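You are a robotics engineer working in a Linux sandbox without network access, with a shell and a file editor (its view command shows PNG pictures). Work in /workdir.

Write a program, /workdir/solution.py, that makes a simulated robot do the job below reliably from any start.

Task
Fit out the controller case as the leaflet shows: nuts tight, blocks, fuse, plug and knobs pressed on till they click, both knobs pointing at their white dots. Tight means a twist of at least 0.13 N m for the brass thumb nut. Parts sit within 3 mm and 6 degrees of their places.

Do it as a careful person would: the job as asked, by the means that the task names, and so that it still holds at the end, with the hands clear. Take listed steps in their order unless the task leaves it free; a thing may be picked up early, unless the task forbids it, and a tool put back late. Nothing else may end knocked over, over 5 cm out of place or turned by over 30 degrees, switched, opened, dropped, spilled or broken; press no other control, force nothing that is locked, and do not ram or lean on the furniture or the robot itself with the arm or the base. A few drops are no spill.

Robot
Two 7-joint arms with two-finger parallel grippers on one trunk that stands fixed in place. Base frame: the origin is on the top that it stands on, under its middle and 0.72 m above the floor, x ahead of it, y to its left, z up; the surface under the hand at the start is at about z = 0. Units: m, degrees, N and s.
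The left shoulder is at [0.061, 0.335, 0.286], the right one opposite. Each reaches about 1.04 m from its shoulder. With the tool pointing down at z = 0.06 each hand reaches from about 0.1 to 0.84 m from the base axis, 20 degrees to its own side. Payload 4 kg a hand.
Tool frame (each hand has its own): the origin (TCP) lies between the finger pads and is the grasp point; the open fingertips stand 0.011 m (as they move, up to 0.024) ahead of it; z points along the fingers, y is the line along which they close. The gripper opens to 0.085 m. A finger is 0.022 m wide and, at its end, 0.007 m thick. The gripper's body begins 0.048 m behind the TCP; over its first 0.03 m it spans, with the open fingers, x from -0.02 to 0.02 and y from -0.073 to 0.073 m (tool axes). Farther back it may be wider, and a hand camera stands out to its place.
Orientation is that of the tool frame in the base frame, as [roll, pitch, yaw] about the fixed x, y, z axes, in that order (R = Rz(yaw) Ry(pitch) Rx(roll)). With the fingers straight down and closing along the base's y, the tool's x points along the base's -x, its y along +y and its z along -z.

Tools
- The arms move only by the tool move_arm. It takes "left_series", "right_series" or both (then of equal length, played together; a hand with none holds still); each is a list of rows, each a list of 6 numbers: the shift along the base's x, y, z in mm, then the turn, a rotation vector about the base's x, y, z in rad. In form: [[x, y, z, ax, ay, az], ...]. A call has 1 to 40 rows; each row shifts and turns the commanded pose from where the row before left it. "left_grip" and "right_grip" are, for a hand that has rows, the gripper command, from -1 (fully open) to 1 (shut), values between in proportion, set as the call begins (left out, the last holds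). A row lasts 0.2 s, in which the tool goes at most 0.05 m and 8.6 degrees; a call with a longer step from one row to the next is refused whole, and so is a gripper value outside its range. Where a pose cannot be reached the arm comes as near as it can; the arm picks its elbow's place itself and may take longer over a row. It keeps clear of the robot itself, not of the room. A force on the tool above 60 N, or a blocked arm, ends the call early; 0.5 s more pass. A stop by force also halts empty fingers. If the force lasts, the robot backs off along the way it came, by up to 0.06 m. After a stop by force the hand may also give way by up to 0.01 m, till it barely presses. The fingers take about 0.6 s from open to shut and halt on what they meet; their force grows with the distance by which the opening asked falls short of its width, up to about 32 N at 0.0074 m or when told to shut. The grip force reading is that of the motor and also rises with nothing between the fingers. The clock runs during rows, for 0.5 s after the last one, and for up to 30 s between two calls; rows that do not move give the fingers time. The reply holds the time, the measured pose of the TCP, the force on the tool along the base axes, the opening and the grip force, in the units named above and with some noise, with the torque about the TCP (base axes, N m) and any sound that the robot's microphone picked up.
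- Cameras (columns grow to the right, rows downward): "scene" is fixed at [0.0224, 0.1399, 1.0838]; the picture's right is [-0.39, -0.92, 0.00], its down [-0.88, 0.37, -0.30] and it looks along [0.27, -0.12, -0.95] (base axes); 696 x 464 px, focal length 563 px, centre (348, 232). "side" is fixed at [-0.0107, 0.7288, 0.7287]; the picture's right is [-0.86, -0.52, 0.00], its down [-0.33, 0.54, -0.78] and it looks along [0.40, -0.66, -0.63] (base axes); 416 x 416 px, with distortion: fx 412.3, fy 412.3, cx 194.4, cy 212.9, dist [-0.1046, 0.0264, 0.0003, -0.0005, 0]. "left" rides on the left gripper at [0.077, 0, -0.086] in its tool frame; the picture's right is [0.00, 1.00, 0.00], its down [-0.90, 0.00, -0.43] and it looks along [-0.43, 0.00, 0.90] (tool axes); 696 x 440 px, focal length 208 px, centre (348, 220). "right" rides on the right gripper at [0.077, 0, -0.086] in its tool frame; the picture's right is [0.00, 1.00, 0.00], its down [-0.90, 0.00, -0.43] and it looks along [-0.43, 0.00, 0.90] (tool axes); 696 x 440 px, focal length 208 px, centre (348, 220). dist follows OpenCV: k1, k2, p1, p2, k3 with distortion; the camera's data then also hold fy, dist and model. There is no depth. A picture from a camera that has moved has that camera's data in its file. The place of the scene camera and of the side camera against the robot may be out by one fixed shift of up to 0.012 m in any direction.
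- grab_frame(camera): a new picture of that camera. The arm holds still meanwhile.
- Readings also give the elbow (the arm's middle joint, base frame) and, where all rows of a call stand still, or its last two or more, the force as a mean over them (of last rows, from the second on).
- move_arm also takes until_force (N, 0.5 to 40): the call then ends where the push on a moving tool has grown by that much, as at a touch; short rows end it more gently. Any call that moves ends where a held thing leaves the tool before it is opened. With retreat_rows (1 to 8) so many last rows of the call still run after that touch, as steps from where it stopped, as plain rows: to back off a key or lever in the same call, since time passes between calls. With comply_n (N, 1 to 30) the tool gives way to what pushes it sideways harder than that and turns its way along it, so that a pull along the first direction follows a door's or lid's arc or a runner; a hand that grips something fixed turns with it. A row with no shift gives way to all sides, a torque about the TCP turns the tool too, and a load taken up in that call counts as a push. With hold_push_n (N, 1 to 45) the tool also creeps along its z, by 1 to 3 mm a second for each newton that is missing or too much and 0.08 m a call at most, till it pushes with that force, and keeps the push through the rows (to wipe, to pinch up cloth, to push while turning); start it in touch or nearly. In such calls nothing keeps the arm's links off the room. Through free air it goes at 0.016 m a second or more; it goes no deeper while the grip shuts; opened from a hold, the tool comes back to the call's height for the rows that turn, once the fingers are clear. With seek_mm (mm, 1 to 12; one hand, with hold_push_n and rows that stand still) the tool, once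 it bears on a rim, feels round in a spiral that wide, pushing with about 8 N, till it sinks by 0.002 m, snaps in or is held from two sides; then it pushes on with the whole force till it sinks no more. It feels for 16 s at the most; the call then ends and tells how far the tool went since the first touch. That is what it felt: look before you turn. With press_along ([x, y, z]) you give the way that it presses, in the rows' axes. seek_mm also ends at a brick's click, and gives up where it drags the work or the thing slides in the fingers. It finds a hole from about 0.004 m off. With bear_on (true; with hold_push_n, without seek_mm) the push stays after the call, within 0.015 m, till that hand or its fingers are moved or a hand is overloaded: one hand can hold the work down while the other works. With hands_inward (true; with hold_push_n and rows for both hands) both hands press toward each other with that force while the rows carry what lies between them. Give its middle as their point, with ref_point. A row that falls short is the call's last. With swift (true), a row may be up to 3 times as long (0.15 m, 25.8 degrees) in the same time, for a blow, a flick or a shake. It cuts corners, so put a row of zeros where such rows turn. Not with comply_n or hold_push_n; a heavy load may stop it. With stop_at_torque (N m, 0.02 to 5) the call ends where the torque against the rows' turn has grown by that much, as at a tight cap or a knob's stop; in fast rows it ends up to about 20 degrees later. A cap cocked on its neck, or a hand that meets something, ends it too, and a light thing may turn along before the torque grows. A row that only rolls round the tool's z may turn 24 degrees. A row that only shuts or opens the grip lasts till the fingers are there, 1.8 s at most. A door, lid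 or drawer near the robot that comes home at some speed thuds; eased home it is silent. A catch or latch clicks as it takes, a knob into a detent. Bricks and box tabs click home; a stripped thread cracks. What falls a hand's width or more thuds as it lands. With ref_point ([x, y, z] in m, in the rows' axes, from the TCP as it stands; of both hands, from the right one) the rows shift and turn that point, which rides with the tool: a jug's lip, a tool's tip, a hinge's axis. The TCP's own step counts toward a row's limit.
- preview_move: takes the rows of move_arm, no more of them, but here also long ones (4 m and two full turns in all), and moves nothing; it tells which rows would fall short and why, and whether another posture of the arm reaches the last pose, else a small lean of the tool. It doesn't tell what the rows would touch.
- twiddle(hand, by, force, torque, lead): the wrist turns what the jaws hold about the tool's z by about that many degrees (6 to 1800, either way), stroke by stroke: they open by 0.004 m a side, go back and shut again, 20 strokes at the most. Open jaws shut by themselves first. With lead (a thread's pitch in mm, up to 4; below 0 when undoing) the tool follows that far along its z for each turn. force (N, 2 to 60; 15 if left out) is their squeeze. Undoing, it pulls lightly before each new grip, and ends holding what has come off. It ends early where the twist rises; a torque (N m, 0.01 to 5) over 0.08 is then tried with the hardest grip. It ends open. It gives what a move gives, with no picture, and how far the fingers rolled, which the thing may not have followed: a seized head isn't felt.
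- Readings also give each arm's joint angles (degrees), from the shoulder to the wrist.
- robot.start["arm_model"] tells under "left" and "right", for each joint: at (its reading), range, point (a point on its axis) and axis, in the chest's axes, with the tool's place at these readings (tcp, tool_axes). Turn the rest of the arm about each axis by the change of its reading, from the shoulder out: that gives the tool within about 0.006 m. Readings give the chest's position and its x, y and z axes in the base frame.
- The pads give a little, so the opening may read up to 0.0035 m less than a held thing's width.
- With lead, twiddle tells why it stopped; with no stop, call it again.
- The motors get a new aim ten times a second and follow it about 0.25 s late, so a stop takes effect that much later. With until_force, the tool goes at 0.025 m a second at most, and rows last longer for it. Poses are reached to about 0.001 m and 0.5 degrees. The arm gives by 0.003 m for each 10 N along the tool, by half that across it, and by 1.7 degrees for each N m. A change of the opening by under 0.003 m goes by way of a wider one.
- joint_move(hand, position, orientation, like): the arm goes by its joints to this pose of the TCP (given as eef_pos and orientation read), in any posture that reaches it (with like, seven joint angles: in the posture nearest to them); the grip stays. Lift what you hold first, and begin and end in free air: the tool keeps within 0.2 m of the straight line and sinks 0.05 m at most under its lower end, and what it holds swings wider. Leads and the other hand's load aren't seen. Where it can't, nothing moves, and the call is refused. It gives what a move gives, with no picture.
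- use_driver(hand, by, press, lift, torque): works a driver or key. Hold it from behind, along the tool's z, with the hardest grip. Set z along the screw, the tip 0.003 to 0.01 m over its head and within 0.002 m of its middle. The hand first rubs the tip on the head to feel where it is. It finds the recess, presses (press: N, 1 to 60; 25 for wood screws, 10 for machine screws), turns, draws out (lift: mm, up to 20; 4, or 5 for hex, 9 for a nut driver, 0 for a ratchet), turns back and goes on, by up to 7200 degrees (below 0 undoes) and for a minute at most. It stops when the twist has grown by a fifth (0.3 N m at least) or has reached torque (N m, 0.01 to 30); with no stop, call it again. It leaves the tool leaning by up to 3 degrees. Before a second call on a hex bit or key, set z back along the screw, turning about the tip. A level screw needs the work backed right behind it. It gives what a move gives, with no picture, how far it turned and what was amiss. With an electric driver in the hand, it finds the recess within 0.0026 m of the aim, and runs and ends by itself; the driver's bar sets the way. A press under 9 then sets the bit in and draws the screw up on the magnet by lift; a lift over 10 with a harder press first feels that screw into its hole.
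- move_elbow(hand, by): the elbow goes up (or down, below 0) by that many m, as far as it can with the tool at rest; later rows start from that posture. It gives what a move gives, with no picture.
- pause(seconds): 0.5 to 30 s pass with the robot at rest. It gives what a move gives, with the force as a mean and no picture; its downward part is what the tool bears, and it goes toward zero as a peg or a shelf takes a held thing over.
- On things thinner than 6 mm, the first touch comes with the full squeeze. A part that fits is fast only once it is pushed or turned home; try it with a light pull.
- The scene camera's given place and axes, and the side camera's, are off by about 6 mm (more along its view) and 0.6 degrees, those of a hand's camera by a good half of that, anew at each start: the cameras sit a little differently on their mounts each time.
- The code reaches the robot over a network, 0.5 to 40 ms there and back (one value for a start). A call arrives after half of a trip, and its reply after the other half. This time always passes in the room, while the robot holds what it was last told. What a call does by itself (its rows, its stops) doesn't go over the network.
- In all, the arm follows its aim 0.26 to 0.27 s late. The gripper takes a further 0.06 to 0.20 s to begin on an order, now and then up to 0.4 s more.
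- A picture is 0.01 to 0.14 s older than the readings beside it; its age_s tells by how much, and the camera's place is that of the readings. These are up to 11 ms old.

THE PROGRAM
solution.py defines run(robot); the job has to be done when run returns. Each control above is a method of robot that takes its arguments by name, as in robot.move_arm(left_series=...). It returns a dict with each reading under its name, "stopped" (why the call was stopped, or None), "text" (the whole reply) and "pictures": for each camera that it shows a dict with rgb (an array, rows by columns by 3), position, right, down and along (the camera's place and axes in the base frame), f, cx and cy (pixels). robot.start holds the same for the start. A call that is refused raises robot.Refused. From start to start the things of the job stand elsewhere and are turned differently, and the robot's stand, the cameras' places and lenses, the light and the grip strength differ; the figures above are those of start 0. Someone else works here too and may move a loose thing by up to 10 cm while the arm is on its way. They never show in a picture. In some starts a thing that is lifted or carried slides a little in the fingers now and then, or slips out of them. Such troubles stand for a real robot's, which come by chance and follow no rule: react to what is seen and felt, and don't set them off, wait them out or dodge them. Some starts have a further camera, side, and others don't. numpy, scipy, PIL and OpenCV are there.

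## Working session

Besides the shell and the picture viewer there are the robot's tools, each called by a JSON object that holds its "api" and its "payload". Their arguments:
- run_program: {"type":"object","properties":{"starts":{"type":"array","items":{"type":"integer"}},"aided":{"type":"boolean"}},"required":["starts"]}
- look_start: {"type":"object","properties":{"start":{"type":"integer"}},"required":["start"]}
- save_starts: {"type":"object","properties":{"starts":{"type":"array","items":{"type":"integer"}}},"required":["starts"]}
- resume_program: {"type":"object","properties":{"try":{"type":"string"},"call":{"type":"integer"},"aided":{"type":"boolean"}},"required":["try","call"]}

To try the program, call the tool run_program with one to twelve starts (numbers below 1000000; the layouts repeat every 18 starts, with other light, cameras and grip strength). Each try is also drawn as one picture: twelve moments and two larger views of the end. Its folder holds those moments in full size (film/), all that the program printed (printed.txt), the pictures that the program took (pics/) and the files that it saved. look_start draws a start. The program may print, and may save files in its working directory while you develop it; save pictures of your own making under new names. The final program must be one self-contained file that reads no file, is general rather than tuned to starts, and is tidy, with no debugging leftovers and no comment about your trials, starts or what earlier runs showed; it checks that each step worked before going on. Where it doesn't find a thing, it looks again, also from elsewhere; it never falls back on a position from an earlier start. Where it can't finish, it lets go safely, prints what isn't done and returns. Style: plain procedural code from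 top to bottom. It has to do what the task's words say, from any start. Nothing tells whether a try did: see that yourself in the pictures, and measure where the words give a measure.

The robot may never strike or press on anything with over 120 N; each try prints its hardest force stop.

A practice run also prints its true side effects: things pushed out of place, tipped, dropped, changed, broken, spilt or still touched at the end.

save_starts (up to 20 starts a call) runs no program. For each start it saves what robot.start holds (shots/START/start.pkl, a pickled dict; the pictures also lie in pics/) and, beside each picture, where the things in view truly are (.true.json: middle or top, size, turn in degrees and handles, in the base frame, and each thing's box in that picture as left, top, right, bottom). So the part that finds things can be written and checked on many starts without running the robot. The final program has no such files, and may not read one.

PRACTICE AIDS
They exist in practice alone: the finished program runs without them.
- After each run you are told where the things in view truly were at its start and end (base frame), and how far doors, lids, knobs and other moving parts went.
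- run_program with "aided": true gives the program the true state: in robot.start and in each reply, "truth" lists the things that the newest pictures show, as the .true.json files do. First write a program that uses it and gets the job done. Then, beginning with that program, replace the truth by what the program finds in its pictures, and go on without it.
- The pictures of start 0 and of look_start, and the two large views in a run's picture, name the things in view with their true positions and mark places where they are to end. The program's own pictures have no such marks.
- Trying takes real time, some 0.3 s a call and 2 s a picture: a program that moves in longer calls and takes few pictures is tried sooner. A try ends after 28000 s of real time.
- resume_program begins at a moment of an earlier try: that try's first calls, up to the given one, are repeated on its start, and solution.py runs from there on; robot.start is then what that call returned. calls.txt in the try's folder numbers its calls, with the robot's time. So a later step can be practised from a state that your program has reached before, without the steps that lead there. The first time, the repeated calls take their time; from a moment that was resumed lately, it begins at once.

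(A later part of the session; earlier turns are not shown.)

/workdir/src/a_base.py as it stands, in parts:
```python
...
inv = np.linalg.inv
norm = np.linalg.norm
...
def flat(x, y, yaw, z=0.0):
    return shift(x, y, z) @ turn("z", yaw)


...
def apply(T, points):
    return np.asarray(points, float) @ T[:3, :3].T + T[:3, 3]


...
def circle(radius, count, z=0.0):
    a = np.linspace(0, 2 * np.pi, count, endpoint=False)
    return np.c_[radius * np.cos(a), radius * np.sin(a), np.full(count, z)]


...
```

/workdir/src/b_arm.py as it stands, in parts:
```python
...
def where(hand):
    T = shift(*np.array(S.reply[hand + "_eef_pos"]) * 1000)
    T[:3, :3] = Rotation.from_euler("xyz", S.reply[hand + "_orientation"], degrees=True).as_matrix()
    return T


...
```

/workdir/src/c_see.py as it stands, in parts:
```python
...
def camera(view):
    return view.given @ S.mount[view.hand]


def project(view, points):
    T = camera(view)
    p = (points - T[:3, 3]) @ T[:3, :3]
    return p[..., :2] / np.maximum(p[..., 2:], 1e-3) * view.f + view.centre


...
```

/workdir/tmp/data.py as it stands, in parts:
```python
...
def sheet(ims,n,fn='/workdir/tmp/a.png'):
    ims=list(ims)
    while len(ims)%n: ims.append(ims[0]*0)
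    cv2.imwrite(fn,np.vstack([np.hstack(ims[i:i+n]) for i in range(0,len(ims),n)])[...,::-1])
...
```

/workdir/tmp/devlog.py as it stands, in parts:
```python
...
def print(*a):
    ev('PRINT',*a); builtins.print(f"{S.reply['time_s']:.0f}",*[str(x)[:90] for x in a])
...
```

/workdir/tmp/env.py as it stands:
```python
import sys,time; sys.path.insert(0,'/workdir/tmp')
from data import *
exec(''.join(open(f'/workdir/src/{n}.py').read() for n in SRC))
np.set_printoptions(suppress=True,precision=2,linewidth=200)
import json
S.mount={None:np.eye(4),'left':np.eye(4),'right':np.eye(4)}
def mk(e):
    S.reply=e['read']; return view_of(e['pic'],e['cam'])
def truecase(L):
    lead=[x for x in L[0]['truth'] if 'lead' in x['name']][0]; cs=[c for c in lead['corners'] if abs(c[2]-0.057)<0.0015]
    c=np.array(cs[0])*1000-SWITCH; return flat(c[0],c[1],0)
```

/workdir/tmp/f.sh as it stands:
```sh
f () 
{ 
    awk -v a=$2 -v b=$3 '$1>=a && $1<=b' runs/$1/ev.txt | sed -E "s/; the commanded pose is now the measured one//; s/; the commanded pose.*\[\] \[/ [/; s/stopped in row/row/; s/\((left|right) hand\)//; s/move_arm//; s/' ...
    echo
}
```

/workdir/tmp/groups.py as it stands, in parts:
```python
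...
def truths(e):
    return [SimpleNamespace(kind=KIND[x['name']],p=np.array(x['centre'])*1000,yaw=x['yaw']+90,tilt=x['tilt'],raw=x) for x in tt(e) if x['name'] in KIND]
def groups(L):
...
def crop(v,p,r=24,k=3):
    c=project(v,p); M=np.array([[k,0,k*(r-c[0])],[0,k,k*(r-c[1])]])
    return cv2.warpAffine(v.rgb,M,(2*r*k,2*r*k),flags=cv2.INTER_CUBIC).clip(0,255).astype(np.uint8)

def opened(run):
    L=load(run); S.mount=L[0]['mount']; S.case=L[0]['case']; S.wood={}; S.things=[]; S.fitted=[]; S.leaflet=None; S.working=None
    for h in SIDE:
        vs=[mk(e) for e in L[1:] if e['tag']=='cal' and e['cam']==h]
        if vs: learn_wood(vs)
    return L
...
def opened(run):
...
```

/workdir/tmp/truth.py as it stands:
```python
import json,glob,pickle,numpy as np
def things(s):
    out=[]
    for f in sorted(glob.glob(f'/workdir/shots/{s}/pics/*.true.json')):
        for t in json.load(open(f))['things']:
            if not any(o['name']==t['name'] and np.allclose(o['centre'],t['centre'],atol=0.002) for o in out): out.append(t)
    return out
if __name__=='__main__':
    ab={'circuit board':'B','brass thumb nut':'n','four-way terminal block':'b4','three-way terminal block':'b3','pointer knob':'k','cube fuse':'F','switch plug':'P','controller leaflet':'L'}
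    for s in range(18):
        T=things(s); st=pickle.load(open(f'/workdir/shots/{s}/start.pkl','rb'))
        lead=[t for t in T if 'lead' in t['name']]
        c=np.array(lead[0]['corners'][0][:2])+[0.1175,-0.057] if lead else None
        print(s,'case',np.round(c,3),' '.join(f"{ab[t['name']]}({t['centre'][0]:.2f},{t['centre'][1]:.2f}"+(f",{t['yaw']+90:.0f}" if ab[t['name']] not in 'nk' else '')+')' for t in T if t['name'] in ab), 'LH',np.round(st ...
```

```bash
cd /workdir; source tmp/f.sh; f 027_start14 290 360 | head -30; tail -12 runs/027_start14/calls.txt | cut -c1-260; echo; f 027_start1 800 860 | head -24; tail -8 runs/027_start1/calls.txt | cut -c1-260
```

```text
316 twist 0.2 25.0 [35.0, 38.0, -17.0, 106.0, 17.0, 37.0, 34.0]
328 check_seat #32 left lean 0 nut[365, 10, 42] y15 t0 q1.27 (err [0.0, 0.2, 0.6] 0 tilt 0) moved [0.1, 0.0, 0.1] 
328 == fit nut
340 inspect nut [294.0, 346.0, 8.0] #33+3 -> nut[294, 346, 8] y-0 t0 q1.62 (err [0.0, -0.1, -0.5] 0 tilt 0) | others: []
340 staging (7, left, 15, [275.0, 190.0, 7.0], np.float64(1.0))
347 confirm #36 left lean 15 nut[294, 345, 8] y5 t0 q1.81 (err [0.2, -0.5, -0.5] 0 tilt 0) moved [0.2, -0.4, 0.0] 
355 PRINT nut: joint_move was refused: it found no way there; nothing moved
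355 PRINT nut: joint_move was refused: it found no way there; nothing moved
355 PRINT nut: joint_move was refused: it found no way there; nothing moved
355 PRINT nut: joint_move was refused: it found no way there; nothing moved
355 PRINT nut: joint_move was refused: it found no way there; nothing moved
355 PRINT nut: joint_move was refused: it found no way there; nothing moved
355 PRINT nut: joint_move was refused: it found no way there; nothing moved
355 PRINT nut: joint_move was refused: it found no way there; nothing moved
355 PRINT nut: joint_move was refused: it found no way there; nothing moved
355 PRINT nut: joint_move was refused: it found no way there; nothing moved
355 PRINT nut: joint_move was refused: it found no way there; nothing moved
355 PRINT nut: joint_move was refused: it found no way there; nothing moved
355 PRINT Stopped because the nut couldnt be fitted. Not fitted: nut, nut, block4, block3, block4, fuse, knob, knob, plug.
355 PRINT Clearing away: joint_move was refused: it found no way there; nothing moved.

190 339.6 s grab_frame
191 342.9 s move_arm
192 344.6 s joint_move
193 346.0 s joint_move
194 347.1 s pause
195 347.1 s grab_frame
196 348.2 s joint_move
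197 350.8 s move_arm
198 351.9 s move_arm
199 353.5 s move_arm
200 355.1 s move_arm
201 360.9 s joint_move

805 inspect block4 [484.0, -378.0, 10.0] #62+3 -> block4[486, -381, 10] y46 t0 q1.42 (err [-0.6, 0.4, -0.5] 1 tilt 0) | others: []
812 confirm #65 right lean 0 block4[487, -381, 10] y46 t0 q1.50 (err [-0.2, 0.4, -0.5] 1 tilt 0) moved [0.5, 0.0, 0.0] 
824 check_hold #66 right lean 0 block4[609, -433, 72] y45 t2 q1.14 (err [-0.6, 0.9, 1.8] 0 tilt 0) moved [0.9, -0.0, -1.9] pitch -1.6 believed err [-0.1, -0.1, 0.1] 0 til
827 {until_force: 12} -> None [heard: snap] [610.2, -434.7, 65.9] F [-4.3, 1.8, 11.4] gap 14.6
837 check_seat #68 right lean 0 block4[610, -434, 45] y45 t0 q1.42 (err [-0.5, -0.3, 0.8] 0 tilt 0) moved [-0.5, -0.0, 0.3] 
837 == fit fuse
844 inspect fuse [937.0, -613.0, 9.0] #69+2 -> fuse[941, -616, 11] y147 t0 q1.33 (err [-0.1, -0.8, 0.0] 2 tilt 0) | others: []
844 staging (127, right, 45, [881.0, -576.0, 11.0], np.float64(1.0))
850 confirm #71 right lean 45 fuse[941, -616, 11] y149 t0 q1.48 (err [0.5, -0.6, 0.0] 4 tilt 0) moved [0.6, 0.2, 0.0] 
859 PRINT fuse: joint_move was refused: it found no way there; nothing moved
859 PRINT fuse: joint_move was refused: it found no way there; nothing moved
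859 PRINT fuse: joint_move was refused: it found no way there; nothing moved
859 PRINT fuse: joint_move was refused: it found no way there; nothing moved
859 PRINT fuse: joint_move was refused: it found no way there; nothing moved
859 PRINT fuse: joint_move was refused: it found no way there; nothing moved
859 PRINT fuse: joint_move was refused: it found no way there; nothing moved
859 PRINT fuse: joint_move was refused: it found no way there; nothing moved
859 PRINT fuse: joint_move was refused: it found no way there; nothing moved
859 PRINT fuse: joint_move was refused: it found no way there; nothing moved
859 PRINT fuse: joint_move was refused: it found no way there; nothing moved
859 PRINT fuse: joint_move was refused: it found no way there; nothing moved
859 PRINT Stopped because the fuse couldnt be fitted. Not fitted: fuse, knob, knob, plug.
859 PRINT Clearing away: joint_move was refused: it found no way there; nothing moved.

509 850.3 s grab_frame
510 852.1 s joint_move
511 854.6 s move_arm
512 855.8 s move_arm
513 857.5 s move_arm
514 859.0 s move_arm
515 861.0 s joint_move
516 865.5 s joint_move
```

```bash
cd /workdir; source tmp/f.sh; f 027_start0 0 1100
```

```text
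62 case [395.07, 10.06] 0.02 [left, right]
79 survey 9 leaflet [587.0, 10.0]
79 == fit board
92 inspect board [443.0, -301.0, 18.0] #18+3 -> board[443, -300, 18] y5 t0 q1.85 (err [0.1, 0.0, 0.2] -0 tilt 0) | others: []
100 confirm #21 right lean 0 board[443, -300, 18] y5 t0 q1.84 (err [-0.1, 0.3, 0.2] -0 tilt 0) moved [-0.1, 0.3, 0.0] 
113 check_hold #22 right lean 0 board[418, 10, 79] y-0 t0 q1.57 (err [0.5, 0.2, -0.5] -0 tilt 0) moved [0.5, -0.0, -0.3] pitch -0.2 believed err [0.4, 0.5, -0.5] -0 tilt 
116 {until_force: 7} -> row 9 : the force on the tool changed [] [417.5, 10.7, 67.4] F [-0.9, -0.2, -3.4] gap 33.9
128 check_seat #25 right lean 0 board[417, 10, 49] y0 t0 q1.56 (err [0.5, 0.5, 0.1] 0 tilt 0) moved [0.4, 0.4, -0.1] 
128 == fit nut
139 inspect nut [380.0, 334.0, 9.0] #26+3 -> nut[379, 336, 8] y2 t0 q1.35 (err [0.5, 0.1, -0.5] 0 tilt 0) | others: []
155 confirm #29 left lean 0 nut[379, 336, 8] y5 t0 q1.76 (err [0.3, -0.5, -0.5] 0 tilt 0) moved [-0.2, -0.6, 0.0] 
168 check_hold #30 left lean 0 nut[365, 9, 69] y-0 t7 q1.17 (err [-0.5, -0.9, -0.4] 0 tilt 1) moved [-0.7, 0.0, 0.3] pitch -6.5 believed err [-0.2, -0.2, -0.4] 0 tilt 1)
171 {until_force: 3} -> row 6 : the force on the tool changed [] [364.1, 8.8, 65.2] F [-1.5, 0.1, 0.8] gap 17.4
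180 {hold_push_n: 4} -> None [] [365.3, 8.3, 64.3] F [-1.2, 2.1, 3.2] gap 17.4
182 {until_force: 4} -> row 5 : the force on the tool changed [] [365.3, 8.3, 64.3] F [0.8, -0.5, -1.1] gap 17.4
268 {stop_at_torque: 0.1} -> row 13 : the torque grew by the amount [] [365.1, 10.6, 63.6] F [-1.1, 1.1, 0.5] gap 17.7
281 {stop_at_torque: 0.25} -> row 18 : the torque grew by the amount [] [364.8, 10.3, 63.9] F [-0.6, -1.1, 1.3] gap 17.8
291 twist 0.23 32.0 [48.0, 36.0, 2.0, 107.0, -2.0, 36.0, -12.0]
301 check_seat #32 left lean 0 nut[365, 10, 42] y0 t0 q1.24 (err [0.1, -0.0, 0.9] 0 tilt 0) moved [0.0, -0.1, 0.4] 
301 == fit nut
312 inspect nut [282.0, 323.0, 8.0] #33+3 -> nut[282, 323, 8] y7 t0 q1.47 (err [0.5, 0.2, -0.5] 0 tilt 0) | others: []
329 confirm #36 right lean 0 nut[283, 323, 8] y10 t0 q1.71 (err [0.6, -0.1, -0.5] 0 tilt 0) moved [0.2, -0.3, 0.0] 
343 check_hold #37 right lean 0 nut[366, -36, 67] y45 t7 q0.90 (err [1.5, -1.1, -1.2] 0 tilt 1) moved [-1.9, 0.0, 1.1] pitch -7.0 believed err [0.0, 0.2, 0.4] 0 tilt 1)
346 {until_force: 3} -> row 6 : the force on the tool changed [] [364.7, -34.8, 66.0] F [-0.2, -0.2, -0.2] gap 17.6
355 {hold_push_n: 4} -> None [] [364.7, -35.1, 65.0] F [-0.3, 0.8, 3.8] gap 17.6
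356 {until_force: 4} -> row 5 : the force on the tool changed [] [364.7, -35.1, 65.0] F [0.4, 0.0, -0.6] gap 17.6
442 {stop_at_torque: 0.1} -> row 14 : the torque grew by the amoun [] [365.3, -35.4, 63.1] F [0.4, 0.3, 0.3] gap 17.7
456 {stop_at_torque: 0.25} -> row 21 : the torque grew by the amoun [] [364.9, -35.6, 63.0] F [1.0, -0.2, 0.5] gap 17.6
458 twist 0.2 31.6 [35.0, 36.0, -12.0, 110.0, 12.0, 35.0, 17.0]
468 check_seat #39 right lean 0 nut[365, -35, 41] y45 t0 q1.24 (err [0.2, 0.0, 0.4] 0 tilt 0) moved [0.1, -0.0, -0.1] 
468 == fit nut
478 inspect nut [326.0, 183.0, 8.0] #40+3 -> nut[326, 184, 8] y4 t0 q1.45 (err [-0.0, 0.5, -0.5] 0 tilt 0) | others: []
489 confirm #43 right lean 0 nut[326, 183, 8] y4 t0 q1.69 (err [0.2, 0.3, -0.5] 0 tilt 0) moved [0.2, -0.2, 0.0] 
501 check_hold #44 right lean 0 nut[366, 55, 68] y0 t5 q1.10 (err [1.4, -0.2, -1.3] 0 tilt 0) moved [-1.3, 0.0, 0.6] pitch -4.7 believed err [0.3, 0.2, -0.2] 0 tilt 0)
504 {until_force: 3} -> row 6 : the force on the tool changed [] [364.3, 55.4, 65.7] F [-0.7, -1.0, -1.6] gap 18.0
513 {hold_push_n: 4} -> None [] [364.0, 54.7, 64.8] F [-2.0, -3.4, 2.5] gap 18.0
515 {until_force: 4} -> row 5 : the force on the tool changed [] [364.1, 54.7, 64.9] F [-0.8, -2.5, 0.0] gap 18.0
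601 {stop_at_torque: 0.1} -> row 15 : the torque grew by the amoun [] [364.5, 55.4, 64.6] F [-0.6, -0.7, 0.5] gap 17.6
616 {stop_at_torque: 0.25} -> row 26 : the torque grew by the amoun [] [365.3, 55.3, 63.8] F [1.0, -0.1, 0.2] gap 17.6
624 twist 0.21 31.6 [48.0, 42.0, -5.0, 95.0, 4.0, 44.0, 2.0]
636 check_seat #46 right lean 0 nut[365, 55, 41] y0 t0 q1.22 (err [-0.3, 0.4, 0.3] 0 tilt 0) moved [-0.4, 0.3, -0.2] 
644 check_seat #49 right lean 0 board[417, 11, 49] y-0 t0 q1.35 (err [0.2, 0.6, 0.0] -0 tilt 0) moved [0.1, 0.5, -0.2] 
644 == fit block4
653 inspect block4 [265.0, 173.0, 10.0] #50+3 -> block4[265, 172, 10] y61 t0 q1.41 (err [0.2, -0.6, -0.5] 0 tilt 0) | others: []
663 confirm #53 right lean 0 block4[265, 173, 10] y61 t0 q1.58 (err [0.5, -0.5, -0.5] 0 tilt 0) moved [0.3, 0.1, 0.0] 
676 check_hold #54 right lean 0 block4[324, -42, 70] y-0 t2 q1.14 (err [-0.0, 0.5, 1.1] -0 tilt 0) moved [0.0, -0.0, -1.0] pitch -2.0 believed err [0.3, 0.6, 0.5] -0 tilt
679 {until_force: 12} -> row 8 : the force on the tool changed [heard: snap] [324.4, -41.5, 66.4] F [-0.5, -0.1, 0.5] gap 14.8
687 check_seat #56 right lean 0 block4[324, -41, 45] y-0 t0 q1.42 (err [0.5, 0.9, 0.9] -0 tilt 0) moved [0.3, 0.2, 0.6] 
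687 == fit block3
697 inspect block3 [381.0, 137.0, 10.0] #57+3 -> block3[381, 137, 10] y-62 t0 q1.32 (err [-0.3, 0.4, -0.5] 0 tilt 0) | others: []
697 staging (1076, right, 30, [475.0, 190.0, 10.0], np.float64(1.0))
707 confirm #60 right lean 30 block3[380, 138, 10] y-63 t0 q1.33 (err [-0.9, 0.9, -0.5] -1 tilt 0) moved [-0.6, 0.5, 0.0] 
721 {until_force: 3} -> row 8 : the force on the tool changed [] [469.6, 192.7, 34.6] F [-0.5, -0.2, 0.8] gap 28.8
736 inspect block3 [475.0, 191.0, 11.0] #61+3 -> block3[476, 191, 10] y162 t0 q1.50 (err [0.0, -0.1, -0.5] 0 tilt 0) | others: []
743 confirm #64 right lean 0 block3[476, 191, 10] y161 t0 q1.60 (err [0.1, -0.0, -0.5] -1 tilt 0) moved [0.1, 0.1, 0.0] 
756 check_hold #65 right lean 0 block3[324, 10, 68] y180 t3 q1.12 (err [0.2, -0.8, -1.6] -0 tilt 1) moved [-0.7, 0.0, 0.6] pitch -2.8 believed err [0.3, -0.1, -0.9] -0 ti
760 {until_force: 12} -> row 8 : the force on the tool changed [heard: snap] [324.4, 9.5, 65.2] F [-0.5, 0.6, 0.7] gap 15.3
768 check_seat #67 right lean 0 block3[325, 11, 45] y180 t0 q1.42 (err [0.5, 0.6, 1.1] -0 tilt 0) moved [0.3, -0.1, 0.8] 
768 == fit block4
778 inspect block4 [216.0, 227.0, 10.0] #68+3 -> block4[216, 227, 10] y50 t0 q1.37 (err [0.1, 0.6, -0.5] 1 tilt 0) | others: []
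788 confirm #71 right lean 0 block4[216, 227, 10] y49 t0 q1.65 (err [0.1, 0.8, -0.5] -0 tilt 0) moved [-0.0, 0.1, 0.0] 
800 check_hold #72 right lean 0 block4[324, 63, 69] y0 t1 q1.75 (err [0.1, 0.8, 0.2] 0 tilt 0) moved [-0.2, -0.0, -0.3] pitch -0.9 believed err [0.1, 0.6, 0.2] 0 tilt 0)
803 {until_force: 12} -> row 8 : the force on the tool changed [heard: snap] [324.4, 62.8, 65.2] F [0.7, 0.3, 0.3] gap 14.7
812 check_seat #74 right lean 0 block4[324, 62, 45] y-0 t0 q1.52 (err [0.4, 0.4, 0.6] -0 tilt 0) moved [0.1, -0.3, 0.3] 
812 == fit fuse
824 joint_move {} -> stopped : the arm was blocked; the commanded pos [] [-51.2, -140.9, 314.5] F [0.0, 0.3, 0.1] gap 23.8
824 PRINT looking: the right arm was stopped: stopped : the arm was blocked
825 joint_move {} -> stopped : the arm was blocked (forearm on someth [] [-67.4, -129.4, 284.3] F [-0.2, 0.4, 0.4] gap 23.8
825 PRINT looking: the right arm was stopped: stopped : the arm was blocked (forearm on something outside)
825 inspect fuse [71.0, -59.0, 9.0] #75+2 -> fuse[64, -58, 11] y97 t0 q1.47 (err [-0.4, 0.0, 0.0] 1 tilt 0) | others: []
847 confirm #77 left lean 15 fuse[63, -57, 11] y99 t0 q1.47 (err [-0.6, 0.6, 0.0] 3 tilt 0) moved [-0.2, 0.5, 0.0] 
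860 check_hold #78 left lean 15 fuse[478, 10, 70] y-180 t3 q1.30 (err [0.7, 0.4, 0.5] 0 tilt 0) moved [-0.1, -0.0, -0.9] pitch -2.7 believed err [0.4, 0.4, -0.5] 0 tilt 0
863 {until_force: 12} -> row 8 : the force on the tool changed [] [480.8, 10.5, 69.8] F [0.8, -0.7, -2.3] gap 16.1
866 {hold_push_n: 16, seek_mm: 3, press_along: [0, 0, -1]} -> row 2 : it sank and bears again, or is [heard: snap] [481.6, 10.3, 66.8] F [-0.6, 0.2, -1.3] gap 16.1
876 check_seat #80 left lean 0 fuse[477, 10, 45] y-180 t0 q1.43 (err [-0.5, 0.5, 0.8] 0 tilt 1) moved [0.3, -0.1, -0.0] 
876 == fit knob
884 inspect knob [431.0, 143.0, 10.0] #81+3 -> knob[431, 143, 10] y20 t0 q1.45 (err [0.3, 0.3, -0.5] -5 tilt 0) | others: []
895 pointing knob[431, 144, 10] y25 t0 q0.97 (err [-0.2, 0.9, -0.5] -0 tilt 0)
895 confirm #84 left lean 0 knob[431, 144, 10] y19 t0 q1.50 (err [-0.0, 0.7, -0.5] -6 tilt 0) moved [-0.3, 0.4, 0.0] final err [-0.2, 0.9, -0.5] -0 tilt 0)
907 check_hold #85 left lean 0 knob[477, -39, 78] y0 t2 q1.37 (err [-0.1, 1.0, -1.9] -1 tilt 0) moved [-0.3, 0.0, 1.5] pitch 2.3 believed err [-0.2, 0.3, -0.2] -1 tilt 0)
910 {until_force: 12} -> row 9 : the force on the tool changed [heard: snap] [477.7, -38.0, 72.3] F [0.4, 0.0, 0.7] gap 14.9
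916 pointing knob[478, -38, 50] y-2 t0 q0.97 (err [0.6, 1.6, -1.2] -3 tilt 0)
922 check_seat #88 left lean 0 knob[477, -40, 52] y-0 t0 q1.37 (err [0.5, 0.2, 0.6] -1 tilt 0) moved [0.3, -0.3, 1.8] 
922 == fit knob
933 inspect knob [433.0, 318.0, 10.0] #89+3 -> knob[433, 318, 10] y-55 t0 q1.43 (err [-0.4, 0.4, -0.5] 8 tilt 0) | others: []
940 pointing knob[433, 318, 10] y-62 t0 q0.98 (err [-0.4, 0.3, -0.5] 1 tilt 0)
940 confirm #92 left lean 0 knob[433, 318, 10] y-59 t0 q1.52 (err [-0.4, 0.2, -0.5] 4 tilt 0) moved [-0.0, -0.2, 0.0] final err [-0.4, 0.3, -0.5] 1 tilt 0)
956 check_hold #93 left lean 0 knob[426, -40, 77] y0 t1 q1.20 (err [-1.2, 0.2, -2.5] 1 tilt 0) moved [-1.1, 0.0, 1.9] pitch 0.7 believed err [0.0, 0.3, 0.1] 1 tilt 0)
960 {until_force: 12} -> row 9 : the force on the tool changed [heard: snap] [427.0, -39.6, 73.7] F [0.7, -0.5, 0.4] gap 15.2
965 pointing knob[427, -40, 50] y-6 t0 q0.91 (err [-0.4, 0.3, -1.2] -5 tilt 0)
975 pointing knob[427, -40, 50] y-2 t0 q0.92 (err [-0.4, 0.2, -1.2] -2 tilt 0)
981 check_seat #97 left lean 0 knob[427, -40, 51] y-0 t0 q1.45 (err [0.4, 0.4, 0.4] -0 tilt 0) moved [0.2, -0.2, 1.5] 
981 == fit plug
992 inspect plug [393.0, 214.0, 9.0] #98+3 -> plug[393, 214, 9] y131 t0 q1.21 (err [-0.2, 0.5, 0.0] -0 tilt 0) | others: []
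1002 confirm #101 left lean 0 plug[392, 214, 9] y132 t0 q1.16 (err [-0.6, 0.6, 0.0] 1 tilt 0) moved [-0.4, 0.1, 0.0] 
1019 check_hold #102 left lean 0 plug[471, 59, 68] y0 t3 q0.67 (err [0.4, 0.6, 0.2] 0 tilt 0) moved [0.0, 0.0, -0.7] pitch -3.2 believed err [0.3, 0.5, -0.0] 0 tilt 0)
1022 {until_force: 12} -> row 8 : the force on the tool changed [heard: snap] [471.5, 58.6, 64.4] F [-0.6, -0.2, 0.3] gap 21.0
1030 check_seat #104 left lean 0 plug[472, 59, 43] y0 t0 q1.39 (err [0.6, 0.6, 1.2] 0 tilt 0) moved [0.3, 0.1, 0.4] 
1030 PRINT The case is fitted out.
```

```bash
cd /workdir; source tmp/f.sh; f 027_start5 840 1100; f 027_start10 755 790;  f 027_start10 1000 1130
```

```text
841 {until_force: 12} -> row 8 : the force on the tool changed [heard: snap] [324.1, 61.0, 64.7] F [0.0, 0.4, 0.0] gap 14.5
849 check_seat #74 right lean 0 block4[324, 62, 45] y-0 t0 q1.41 (err [0.2, -0.1, 1.3] -0 tilt 0) moved [0.1, 0.7, 0.6] 
849 == fit fuse
861 inspect fuse [320.0, -356.0, 9.0] #75+3 -> fuse[322, -362, 11] y10 t0 q1.51 (err [-0.2, 0.3, 0.0] 1 tilt 0) | others: []
868 confirm #78 right lean 15 fuse[322, -362, 11] y12 t0 q1.56 (err [0.3, 0.1, 0.0] 3 tilt 0) moved [0.6, -0.2, 0.0] 
882 check_hold #79 right lean 15 fuse[477, 8, 69] y0 t2 q0.97 (err [-0.0, -0.8, -0.5] 0 tilt 0) moved [-0.7, -0.0, 0.6] pitch 2.2 believed err [-0.2, 0.0, 0.5] 0 tilt 0)
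885 {until_force: 12} -> row 8 : the force on the tool changed [heard: snap] [477.1, 13.4, 68.2] F [1.6, 0.1, -5.4] gap 12.7
894 check_seat #81 right lean 0 fuse[477, 10, 46] y0 t0 q1.64 (err [0.0, -0.4, 0.1] 0 tilt 0) moved [-0.1, 0.3, 0.9] 
894 == fit knob
907 inspect knob [596.0, 307.0, 9.0] #82+3 -> knob[600, 310, 10] y-178 t0 q1.44 (err [0.3, -0.0, -0.5] 4 tilt 0) | others: []
920 pointing knob[600, 310, 10] y179 t0 q0.95 (err [0.0, -0.1, -0.5] 1 tilt 0)
920 confirm #85 left lean 0 knob[600, 310, 10] y179 t0 q1.48 (err [0.3, 0.2, -0.5] 1 tilt 0) moved [0.1, 0.2, 0.0] final err [0.0, -0.1, -0.5] 1 tilt 0)
938 check_hold #86 left lean 0 knob[477, -41, 80] y0 t1 q1.19 (err [0.1, 0.3, -1.2] 2 tilt 0) moved [-0.1, 0.0, 0.0] pitch -1.2 believed err [0.3, -0.1, -0.8] 2 tilt 0)
942 {until_force: 12} -> row 9 : the force on the tool changed [heard: snap] [477.3, -39.9, 73.4] F [0.2, 0.2, -0.3] gap 14.6
947 pointing knob[478, -40, 50] y-10 t0 q0.95 (err [0.8, -0.1, -0.8] -8 tilt 0)
957 pointing knob[478, -40, 50] y-5 t0 q0.94 (err [0.8, 0.1, -0.8] -7 tilt 0)
967 pointing knob[478, -40, 50] y-3 t0 q0.95 (err [0.9, 0.1, -0.8] -7 tilt 0)
972 check_seat #91 left lean 0 knob[477, -40, 52] y0 t0 q1.38 (err [0.0, -0.4, 0.6] -4 tilt 0) moved [-0.1, 0.3, 1.4] 
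972 == fit knob
982 inspect knob [551.0, 301.0, 10.0] #92+3 -> knob[551, 301, 10] y66 t0 q1.39 (err [0.1, -0.2, -0.5] -9 tilt 0) | others: []
989 pointing knob[551, 301, 10] y69 t0 q0.96 (err [0.0, 0.2, -0.5] -6 tilt 0)
989 confirm #95 left lean 0 knob[551, 301, 10] y67 t0 q1.43 (err [0.0, 0.1, -0.5] -8 tilt 0) moved [-0.1, 0.3, 0.0] final err [0.0, 0.2, -0.5] -6 tilt 0)
1002 check_hold #96 left lean 0 knob[427, -41, 80] y0 t1 q1.17 (err [0.4, -0.1, -0.1] -5 tilt 0) moved [0.2, 0.0, -0.2] pitch -0.5 believed err [0.2, 0.2, 0.1] -5 tilt 0)
1005 {until_force: 12} -> row 9 : the force on the tool changed [heard: snap] [427.3, -40.4, 72.6] F [0.3, 0.1, 0.2] gap 15.4
1011 pointing knob[428, -40, 50] y-1 t0 q0.95 (err [0.7, -0.0, -0.8] -6 tilt 0)
1017 check_seat #99 left lean 0 knob[427, -40, 51] y0 t0 q1.39 (err [0.1, -0.3, 0.3] -5 tilt 0) moved [0.1, 0.4, 1.1] 
1017 == fit plug
1027 inspect plug [464.0, 165.0, 9.0] #100+3 -> plug[465, 165, 9] y-130 t0 q1.38 (err [0.5, -0.2, 0.0] -1 tilt 0) | others: []
1038 confirm #103 left lean 0 plug[464, 165, 9] y-127 t0 q1.35 (err [0.1, 0.2, 0.0] 2 tilt 0) moved [-0.4, 0.3, 0.0] 
1055 check_hold #104 left lean 0 plug[469, 57, 67] y-0 t1 q1.07 (err [-1.8, -0.2, -1.0] 1 tilt 1) moved [-2.2, 0.0, 1.2] pitch -0.4 believed err [0.2, 0.1, 1.9] 1 tilt 1)
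1058 {until_force: 12} -> row 8 : the force on the tool changed [heard: snap] [471.2, 57.8, 63.7] F [0.1, 0.0, 0.1] gap 21.3
1066 check_seat #106 left lean 0 plug[471, 58, 42] y0 t0 q1.22 (err [-0.3, -0.1, -0.9] 1 tilt 1) moved [-0.4, 0.6, -1.1] 
1066 PRINT The case is fitted out.

773 check_hold #65 right lean 30 block3[273, 8, 72] y0 t12 q0.54 (err [0.2, 16.2, 3.3] 1 tilt 1) moved [-3.1, -0.0, -1.7] pitch 11.7 believed err [0.1, 18.3, 0.5] 1 tilt 
773 PRINT block3: the block3 has shifted in the fingers
781 {until_force: 3} -> row 8 : the force on the tool changed [] [245.2, 197.2, 34.3] F [0.1, -0.3, -0.2] gap 14.9

1007 pointing knob[366, 329, 10] y129 t0 q0.97 (err [0.3, -0.0, -0.5] -3 tilt 0)
1007 confirm #98 left lean 0 knob[366, 329, 10] y127 t0 q1.53 (err [0.1, 0.1, -0.5] -5 tilt 0) moved [0.0, -0.1, 0.0] final err [0.3, -0.0, -0.5] -3 tilt 0)
1021 check_hold #99 left lean 0 knob[377, -40, 80] y-0 t2 q1.17 (err [-0.2, 0.2, 0.4] -2 tilt 0) moved [0.1, 0.0, -1.0] pitch -1.9 believed err [-0.4, -0.0, -0.2] -2 tilt
1025 {until_force: 12} -> row 9 : the force on the tool changed [heard: snap] [376.9, -39.6, 73.0] F [0.1, -0.4, -0.1] gap 15.0
1030 pointing knob[376, -40, 50] y-2 t0 q0.93 (err [-1.1, 0.2, -1.0] -4 tilt 0)
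1036 check_seat #102 left lean 0 knob[377, -39, 51] y-0 t0 q1.51 (err [-0.3, 0.5, 0.3] -2 tilt 0) moved [0.1, 0.4, 1.3] 
1036 == fit plug
1046 inspect plug [289.0, 146.0, 12.0] #103+3 -> None | others: []
1059 inspect plug [251.0, 119.0, 7.0] #106+3 -> plug[251, 119, 7] y-155 t90 q1.21 (err [0.3, 0.3, -0.5] -180 tilt 90) | others: []
1059 staging None
1059 PRINT plug: no hand can take the plug where it lies
1076 inspect plug [251.0, 119.0, 7.0] #109+3 -> plug[251, 120, 7] y26 t90 q1.08 (err [0.3, 0.6, -0.5] 1 tilt 90) | others: []
1076 staging None
1076 PRINT plug: no hand can take the plug where it lies
1090 inspect plug [251.0, 120.0, 7.0] #112+3 -> plug[251, 120, 7] y-155 t90 q1.26 (err [0.1, 0.7, -0.5] 180 tilt 90) | others: [plug[219, 46, 47] y-123 t85 q0.64 (err [-3
1090 staging None
1090 PRINT plug: no hand can take the plug where it lies
1107 inspect plug [251.0, 120.0, 7.0] #115+3 -> plug[251, 120, 7] y-154 t90 q1.14 (err [0.3, 0.7, -0.5] -179 tilt 90) | others: []
1107 staging None
1107 PRINT plug: no hand can take the plug where it lies
1124 inspect plug [251.0, 120.0, 7.0] #118+3 -> plug[251, 120, 7] y-155 t90 q1.08 (err [0.3, 0.6, -0.5] 180 tilt 90) | others: []
1124 staging None
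1124 PRINT plug: no hand can take the plug where it lies
```

```bash
cd /workdir; source tmp/f.sh; f 027_start7 540 935
```

```text
549 inspect nut [311.0, 347.0, 8.0] #40+3 -> nut[311, 347, 8] y1 t0 q1.54 (err [0.2, 0.2, -0.5] 0 tilt 0) | others: []
549 staging (7, right, 15, [355.0, 250.0, 7.0], np.float64(1.0))
560 confirm #43 right lean 15 nut[311, 346, 8] y5 t0 q1.74 (err [0.1, -0.5, -0.5] 0 tilt 0) moved [-0.1, -0.7, 0.0] 
573 {until_force: 3} -> row 8 : the force on the tool changed [] [356.0, 245.9, 29.3] F [-0.2, 0.2, 0.8] gap 17.6
586 inspect nut [355.0, 250.0, 7.0] #44+3 -> nut[355, 251, 8] y-4 t0 q1.61 (err [0.1, 0.5, -0.5] 0 tilt 0) | others: []
595 confirm #47 right lean 0 nut[353, 251, 8] y-4 t0 q0.09 (err [-2.1, 1.0, -0.5] 0 tilt 0) moved [-2.3, 0.5, 0.0] 
595 PRINT nut: the nut isnt where it was
606 inspect nut [355.0, 251.0, 8.0] #48+3 -> None | others: []
616 inspect nut [417.0, 229.0, 8.0] #51+3 -> nut[416, 229, 8] y1 t0 q1.63 (err [0.3, -0.4, -0.5] 0 tilt 0) | others: []
624 confirm #54 right lean 0 nut[416, 228, 8] y-0 t0 q1.58 (err [0.3, -0.7, -0.5] 0 tilt 0) moved [0.0, -0.3, 0.0] 
640 PRINT nut: the nut slipped out of the fingers
648 inspect nut [389.0, 118.0, 10.0] #55+3 -> None | others: []
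661 inspect nut [437.0, 204.0, 8.0] #58+3 -> nut[437, 204, 8] y8 t180 q1.27 (err [-0.4, 0.4, -0.5] 0 tilt 180) | others: []
661 staging (371, left, 45, [415.0, 250.0, 9.0], np.float64(-0.0))
693 confirm #61 left lean 45 nut[437, 203, 8] y13 t180 q1.01 (err [-0.0, -0.8, -0.5] 0 tilt 180) moved [0.3, -1.2, 0.0] 
702 PRINT nut: the fingers didnt close on the nut alone
715 inspect nut [437.0, 203.0, 8.0] #62+3 -> nut[441, 187, 8] y5 t180 q0.88 | others: [block4[429, 138, 10] y49 t0 q1.32, plug[462, 184, 7] y97 t90 q1.30]
715 staging (448, left, 45, [415.0, 250.0, 9.0], np.float64(-0.0))
738 confirm #65 left lean 45 nut[441, 187, 8] y10 t180 q0.83 moved [0.4, -0.2, 0.0] 
749 PRINT nut: the nut slipped out of the fingers
763 inspect nut [441.0, 187.0, 10.0] #66+3 -> nut[451, 177, 8] y4 t180 q0.82 (err [-0.1, -0.3, -0.5] 0 tilt 180) | others: []
763 staging (145, left, 0, [435.0, 250.0, 7.0], np.float64(-1.0))
786 confirm #69 left lean 0 nut[450, 177, 8] y8 t180 q0.64 (err [-0.9, -0.3, -0.5] 0 tilt 180) moved [-0.8, -0.0, 0.0] 
806 {until_force: 3} -> row 8 : the force on the tool changed [] [435.1, 250.0, 26.0] F [0.3, -0.1, 0.3] gap 17.3
818 inspect nut [435.0, 250.0, 7.0] #70+3 -> nut[436, 249, 8] y-177 t180 q1.14 (err [0.1, -0.7, -0.5] 0 tilt 180) | others: []
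818 staging (321, left, 45, [355.0, 250.0, 9.0], np.float64(-0.0))
854 confirm #73 left lean 45 nut[436, 248, 8] y-174 t180 q0.72 (err [-0.4, -1.6, -0.5] 0 tilt 180) moved [-0.5, -0.9, 0.0] 
857 {until_force: 5} -> row 8 : the force on the tool changed [] [448.1, 291.5, 38.8] F [-0.4, -0.5, 2.4] gap 37.4
859 {until_force: 5} -> row 7 : the force on the tool changed [] [444.2, 279.9, 39.2] F [0.4, -0.1, 2.3] gap 38.0
859 PRINT nut: the fingers met something beside the nut
871 inspect nut [436.0, 248.0, 8.0] #74+3 -> nut[434, 246, 8] y3 t180 q1.07 (err [-0.1, 0.1, -0.5] 0 tilt 180) | others: []
871 staging (425, left, 45, [355.0, 250.0, 9.0], np.float64(-0.0))
895 confirm #77 left lean 45 nut[434, 252, 8] y4 t180 q0.26 (err [0.1, 6.2, -0.5] 0 tilt 180) moved [0.2, 6.1, 0.0] 
895 PRINT nut: the nut isnt where it was
906 inspect nut [434.0, 246.0, 8.0] #78+3 -> nut[434, 246, 8] y-4 t180 q1.09 (err [-0.4, 0.2, -0.5] 0 tilt 180) | others: []
906 staging (425, left, 45, [355.0, 250.0, 9.0], np.float64(0.0))
930 confirm #81 left lean 45 nut[434, 252, 8] y-1 t180 q0.25 (err [0.2, 5.9, -0.5] 0 tilt 180) moved [0.5, 5.7, 0.0] 
930 PRINT nut: the nut isnt where it was
```

```bash
cd /workdir; cat tmp/groups.py; cat tmp/data.py; cat tmp/fake.py | head -40
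```

```text
# builds tmp/groups.pkl: light-weight list of 3-view groups, pre and hold pictures with truth
SRC=['a_base','b_arm','c_look','c_see','d_shape']+(['d_think'] if __import__('os').path.exists('/workdir/src/d_think.py') else [])+['d_where','e_job']
exec(open('/workdir/tmp/env.py').read())
KIND={'circuit board':'board','brass thumb nut':'nut','four-way terminal block':'block4','three-way terminal block':'block3','pointer knob':'knob','cube fuse':'fuse','switch plug':'plug'}
R20=['020_start%d'%s for s in (2,3,5,6,7,8,16,17)]
def truths(e):
    return [SimpleNamespace(kind=KIND[x['name']],p=np.array(x['centre'])*1000,yaw=x['yaw']+90,tilt=x['tilt'],raw=x) for x in tt(e) if x['name'] in KIND]
def groups(L):
    G={}
    for i,e in enumerate(L):
        if 'group' in e: G.setdefault(e['group'],[]).append(e)
    out=[]
    for g,es in G.items():
        kind=es[0]['tag'].split()[1]
        c=[t for e in es for t in truths(e) if t.kind==kind]
        if not c: continue
        t=min(c,key=lambda t:norm(t.p-es[0]['target']))
        out.append((g,kind,t,es))
    return out
def crop(v,p,r=24,k=3):
    c=project(v,p); M=np.array([[k,0,k*(r-c[0])],[0,k,k*(r-c[1])]])
    return cv2.warpAffine(v.rgb,M,(2*r*k,2*r*k),flags=cv2.INTER_CUBIC).clip(0,255).astype(np.uint8)

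def opened(run):
    L=load(run); S.mount=L[0]['mount']; S.case=L[0]['case']; S.wood={}; S.things=[]; S.fitted=[]; S.leaflet=None; S.working=None
    for h in SIDE:
        vs=[mk(e) for e in L[1:] if e['tag']=='cal' and e['cam']==h]
        if vs: learn_wood(vs)
    return L
def draw(v,kind,T,p=None,r=24,k=3,col=(255,0,255)):
    p=T[:3,3] if p is None else p
    im=crop(v,p,r,k).copy(); c=project(v,p); sh=SHAPE[kind]
    t=apply(inv(T),camera(v)[:3,3]); t/=norm(t); l,rr=sh[:,6:9]@t,sh[:,9:12]@t
    w=(np.abs((l>0)*1.-(rr>0))+sh[:,12]*np.clip(3*np.minimum(l,rr),0,1))*(t[2]<=sh[:,14])
    for q in (project(v,apply(T,sh[w>.3,:3]))-c+r)*k: cv2.circle(im,(int(round(q[0])),int(round(q[1]))),0,col,-1)
    return im
def scene(L,i):
    """state at log entry i"""
    lf=[x for e in L for x in (tt(e) if 'truth' in e and e['truth'] is not None else []) if 'leaflet' in x['name']][0]
    S.leaflet=flat(lf['centre'][0]*1000,lf['centre'][1]*1000,lf['yaw']+90)@shift(-96.5)
    S.fitted=[SimpleNamespace(kind='board',T=S.case@shift(*BOARD_SEAT)@shift(*SINK))] if any(e['tag']=='board' for e in L[:i]) else []
def tilt_of(T): return np.degrees(np.arccos(np.clip(T[2,2],-1,1)))
def draw(v,kind,T,p=None,r=24,k=3,col=(255,0,255)):
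    p=T[:3,3] if p is None else p
    im=crop(v,p,r,k).copy(); c=project(v,p); sh=SHAPE[kind]
    t=apply(inv(T),camera(v)[:3,3]); t/=norm(t); l,rr=sh[:,6:9]@t,sh[:,9:12]@t
    w=(np.abs((l>0)*1.-(rr>0))+sh[:,12]*np.clip(3*np.minimum(l,rr),0,1))*(t[2]<=sh[:,14])
    for s in sh[w>.3]:
        a,b=((project(v,apply(T,[s[:3]-s[3:6]/4,s[:3]+s[3:6]/4]))-c+r)*k).round().astype(int).clip(-999,9999)
        cv2.line(im,tuple(map(int,a)),tuple(map(int,b)),col,1)
    return im
_opened=opened
def opened(run):
    import os
    fn=f'/workdir/tmp/cal_{run}.pkl'; L=load(run)
    if not os.path.exists(fn):
        S.hands=list(SIDE); S.mount={None:np.eye(4),'left':np.eye(4),'right':np.eye(4)}
        c=calibrate([mk(e) for e in L[1:] if e['tag']=='cal'],L[0]['case']); print('cal',run,c[:2,3],heading(c[:2,0]).round(2)); pickle.dump((c,S.mount),open(fn,'wb'))
    S.case,S.mount=pickle.load(open(fn,'rb')); S.wood={}; S.things=[]; S.fitted=[]; S.leaflet=None; S.working=None
    for h in SIDE:
        vs=[mk(e) for e in L[1:] if e['tag']=='cal' and e['cam']==h]
        if vs: learn_wood(vs)
    return L
import pickle,glob,cv2,numpy as np
def load(run):
    L=pickle.load(open(f'/workdir/runs/{run}/log.pkl','rb'))
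    import os
    if os.path.exists(f'/workdir/runs/{run}/pics.pkl'):
        with open(f'/workdir/runs/{run}/pics.pkl','rb') as fh:
            for e in L[1:]: e['png']=pickle.load(fh)
    for e in L:
        if 'pics' in e:
            for p in e['pics'].values(): p['pic']['rgb']=cv2.imdecode(p['png'],1)
        elif 'png' in e: e['pic']['rgb']=cv2.imdecode(e['png'],1)
    return L
def sheet(ims,n,fn='/workdir/tmp/a.png'):
    ims=list(ims)
    while len(ims)%n: ims.append(ims[0]*0)
    cv2.imwrite(fn,np.vstack([np.hstack(ims[i:i+n]) for i in range(0,len(ims),n)])[...,::-1])
RUNS=sorted([r.split('/')[-1] for r in glob.glob('/workdir/runs/01[23]_*')],key=lambda r:int(r.split('start')[1]))
def tt(e):
    t=e['truth']; return t['things'] if isinstance(t,dict) else t
import sys,pickle,numpy as np
sys.path.insert(0,'/workdir/tmp')
from truth import things
from scipy.spatial.transform import Rotation
class Fake:
    class Refused(Exception): pass
    def __init__(s,n,g):
        s.g=g; s.start=pickle.load(open(f'/workdir/shots/{n}/start.pkl','rb')); s.start['truth']=things(n); s.r=dict(s.start); s.r['text']=''
    def put(s,h,T,q):
        s.r=dict(s.r); s.r[h+'_eef_pos']=list(T[:3,3]/1000); s.r[h+'_orientation']=list(Rotation.from_matrix(T[:3,:3]).as_euler('xyz',degrees=True)); s.r[h+'_joint angles']=list(q)
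    def joint_move(s,hand,position,orientation,like):
        s.r['time_s']+=1+np.abs(np.array(like)-s.r[hand+'_joint angles']).max()/20
        s.put(hand,s.g['links'](hand,np.array(like))[2],like); return s.r
    def move_arm(s,**k):
        for h in ('left','right'):
            if h+'_series' in k:
                T=s.g['where'](h)
                for row in k[h+'_series']:
                    T[:3,3]+=row[:3]; T[:3,:3]=Rotation.from_rotvec(row[3:]).as_matrix()@T[:3,:3]
                q=s.g['solve'](h,T)
                if q is None: print('FAKE: unreachable row'); q=s.r[h+'_joint angles']
                s.put(h,T,q); s.r['time_s']+=0.5+0.2*len(k[h+'_series'])
                if h+'_grip' in k: s.r[h+'_finger_gap']=0.0425*(1-k[h+'_grip'])
        return s.r
    def grab_frame(s,camera): return dict(pictures=s.start['pictures'],truth=s.start['truth'])
if __name__=='__main__':
    import os; os.chdir('/workdir/tmp')
    for n in map(int,sys.argv[1:]):
        g={}; exec(open('/workdir/solution.py').read(),g); print('=====',n); g['run'](Fake(n,g))
```

```bash
cd /workdir; export OMP_NUM_THREADS=1 OPENBLAS_NUM_THREADS=1; cat tmp/env.py; cat > tmp/k1.py <<'E'
exec(open('/workdir/tmp/groups.py').read())
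ims=[]
for run,ids in (('027_start5',(85,87,88,89,95,97)),('027_start0',(84,86,92,94,95))):
    L=opened(run)
    for i in ids:
        e=L[i]; v=mk(e); ks=[t for t in truths(e) if t.kind=='knob']; tool=where(e['cam'])
        t=min(ks,key=lambda t:norm(t.p[:2]-tool[:2,3]))
        T=flat(*t.p[:2],t.yaw,t.p[2]); 
        im=crop(v,apply(T,(0,0,9.5)),20,5).copy(); c=project(v,apply(T,(0,0,9.5)))
        for q in (project(v,apply(T,[(0,0,9.5),(-7,0,9.5),(-9,0,9.5),(7,0,9.5)]))-c+20)*5: cv2.circle(im,(int(round(q[0])),int(round(q[1]))),1,(255,0,0),-1)
        ims.append(im); print(run,i,e['tag'],t.yaw,t.raw['size'],(apply(inv(T),camera(v)[:3,3])).round())
sheet(ims,6)
E
python tmp/k1.py
```

```text
import sys,time; sys.path.insert(0,'/workdir/tmp')
from data import *
exec(''.join(open(f'/workdir/src/{n}.py').read() for n in SRC))
np.set_printoptions(suppress=True,precision=2,linewidth=200)
import json
S.mount={None:np.eye(4),'left':np.eye(4),'right':np.eye(4)}
def mk(e):
    S.reply=e['read']; return view_of(e['pic'],e['cam'])
def truecase(L):
    lead=[x for x in L[0]['truth'] if 'lead' in x['name']][0]; cs=[c for c in lead['corners'] if abs(c[2]-0.057)<0.0015]
    c=np.array(cs[0])*1000-SWITCH; return flat(c[0],c[1],0)
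cal 027_start5 [394.97  10.17] 0.03
027_start5 85 confirm 178.0 [0.015, 0.015, 0.019] [-38. -68. 156.]
027_start5 87 set_pointer -2.0 [0.015, 0.015, 0.019] [-37. -70. 146.]
027_start5 88 set_pointer 2.0 [0.015, 0.015, 0.019] [-41. -68. 146.]
027_start5 89 set_pointer 4.0 [0.015, 0.015, 0.019] [-44. -66. 146.]
027_start5 95 confirm 75.0 [0.015, 0.015, 0.019] [-57. -56. 156.]
027_start5 97 set_pointer 5.0 [0.015, 0.015, 0.019] [-56. -57. 145.]
cal 027_start0 [395.07  10.06] 0.02
027_start0 84 confirm 25.0 [0.015, 0.015, 0.019] [-13. -73. 153.]
027_start0 86 set_pointer 1.0 [0.015, 0.015, 0.019] [-14. -72. 141.]
027_start0 92 confirm -63.0 [0.015, 0.015, 0.019] [ 74.   4. 153.]
027_start0 94 set_pointer -1.0 [0.015, 0.015, 0.019] [ 75.   4. 143.]
027_start0 95 set_pointer 0.0 [0.015, 0.015, 0.019] [ 75.   3. 142.]
```

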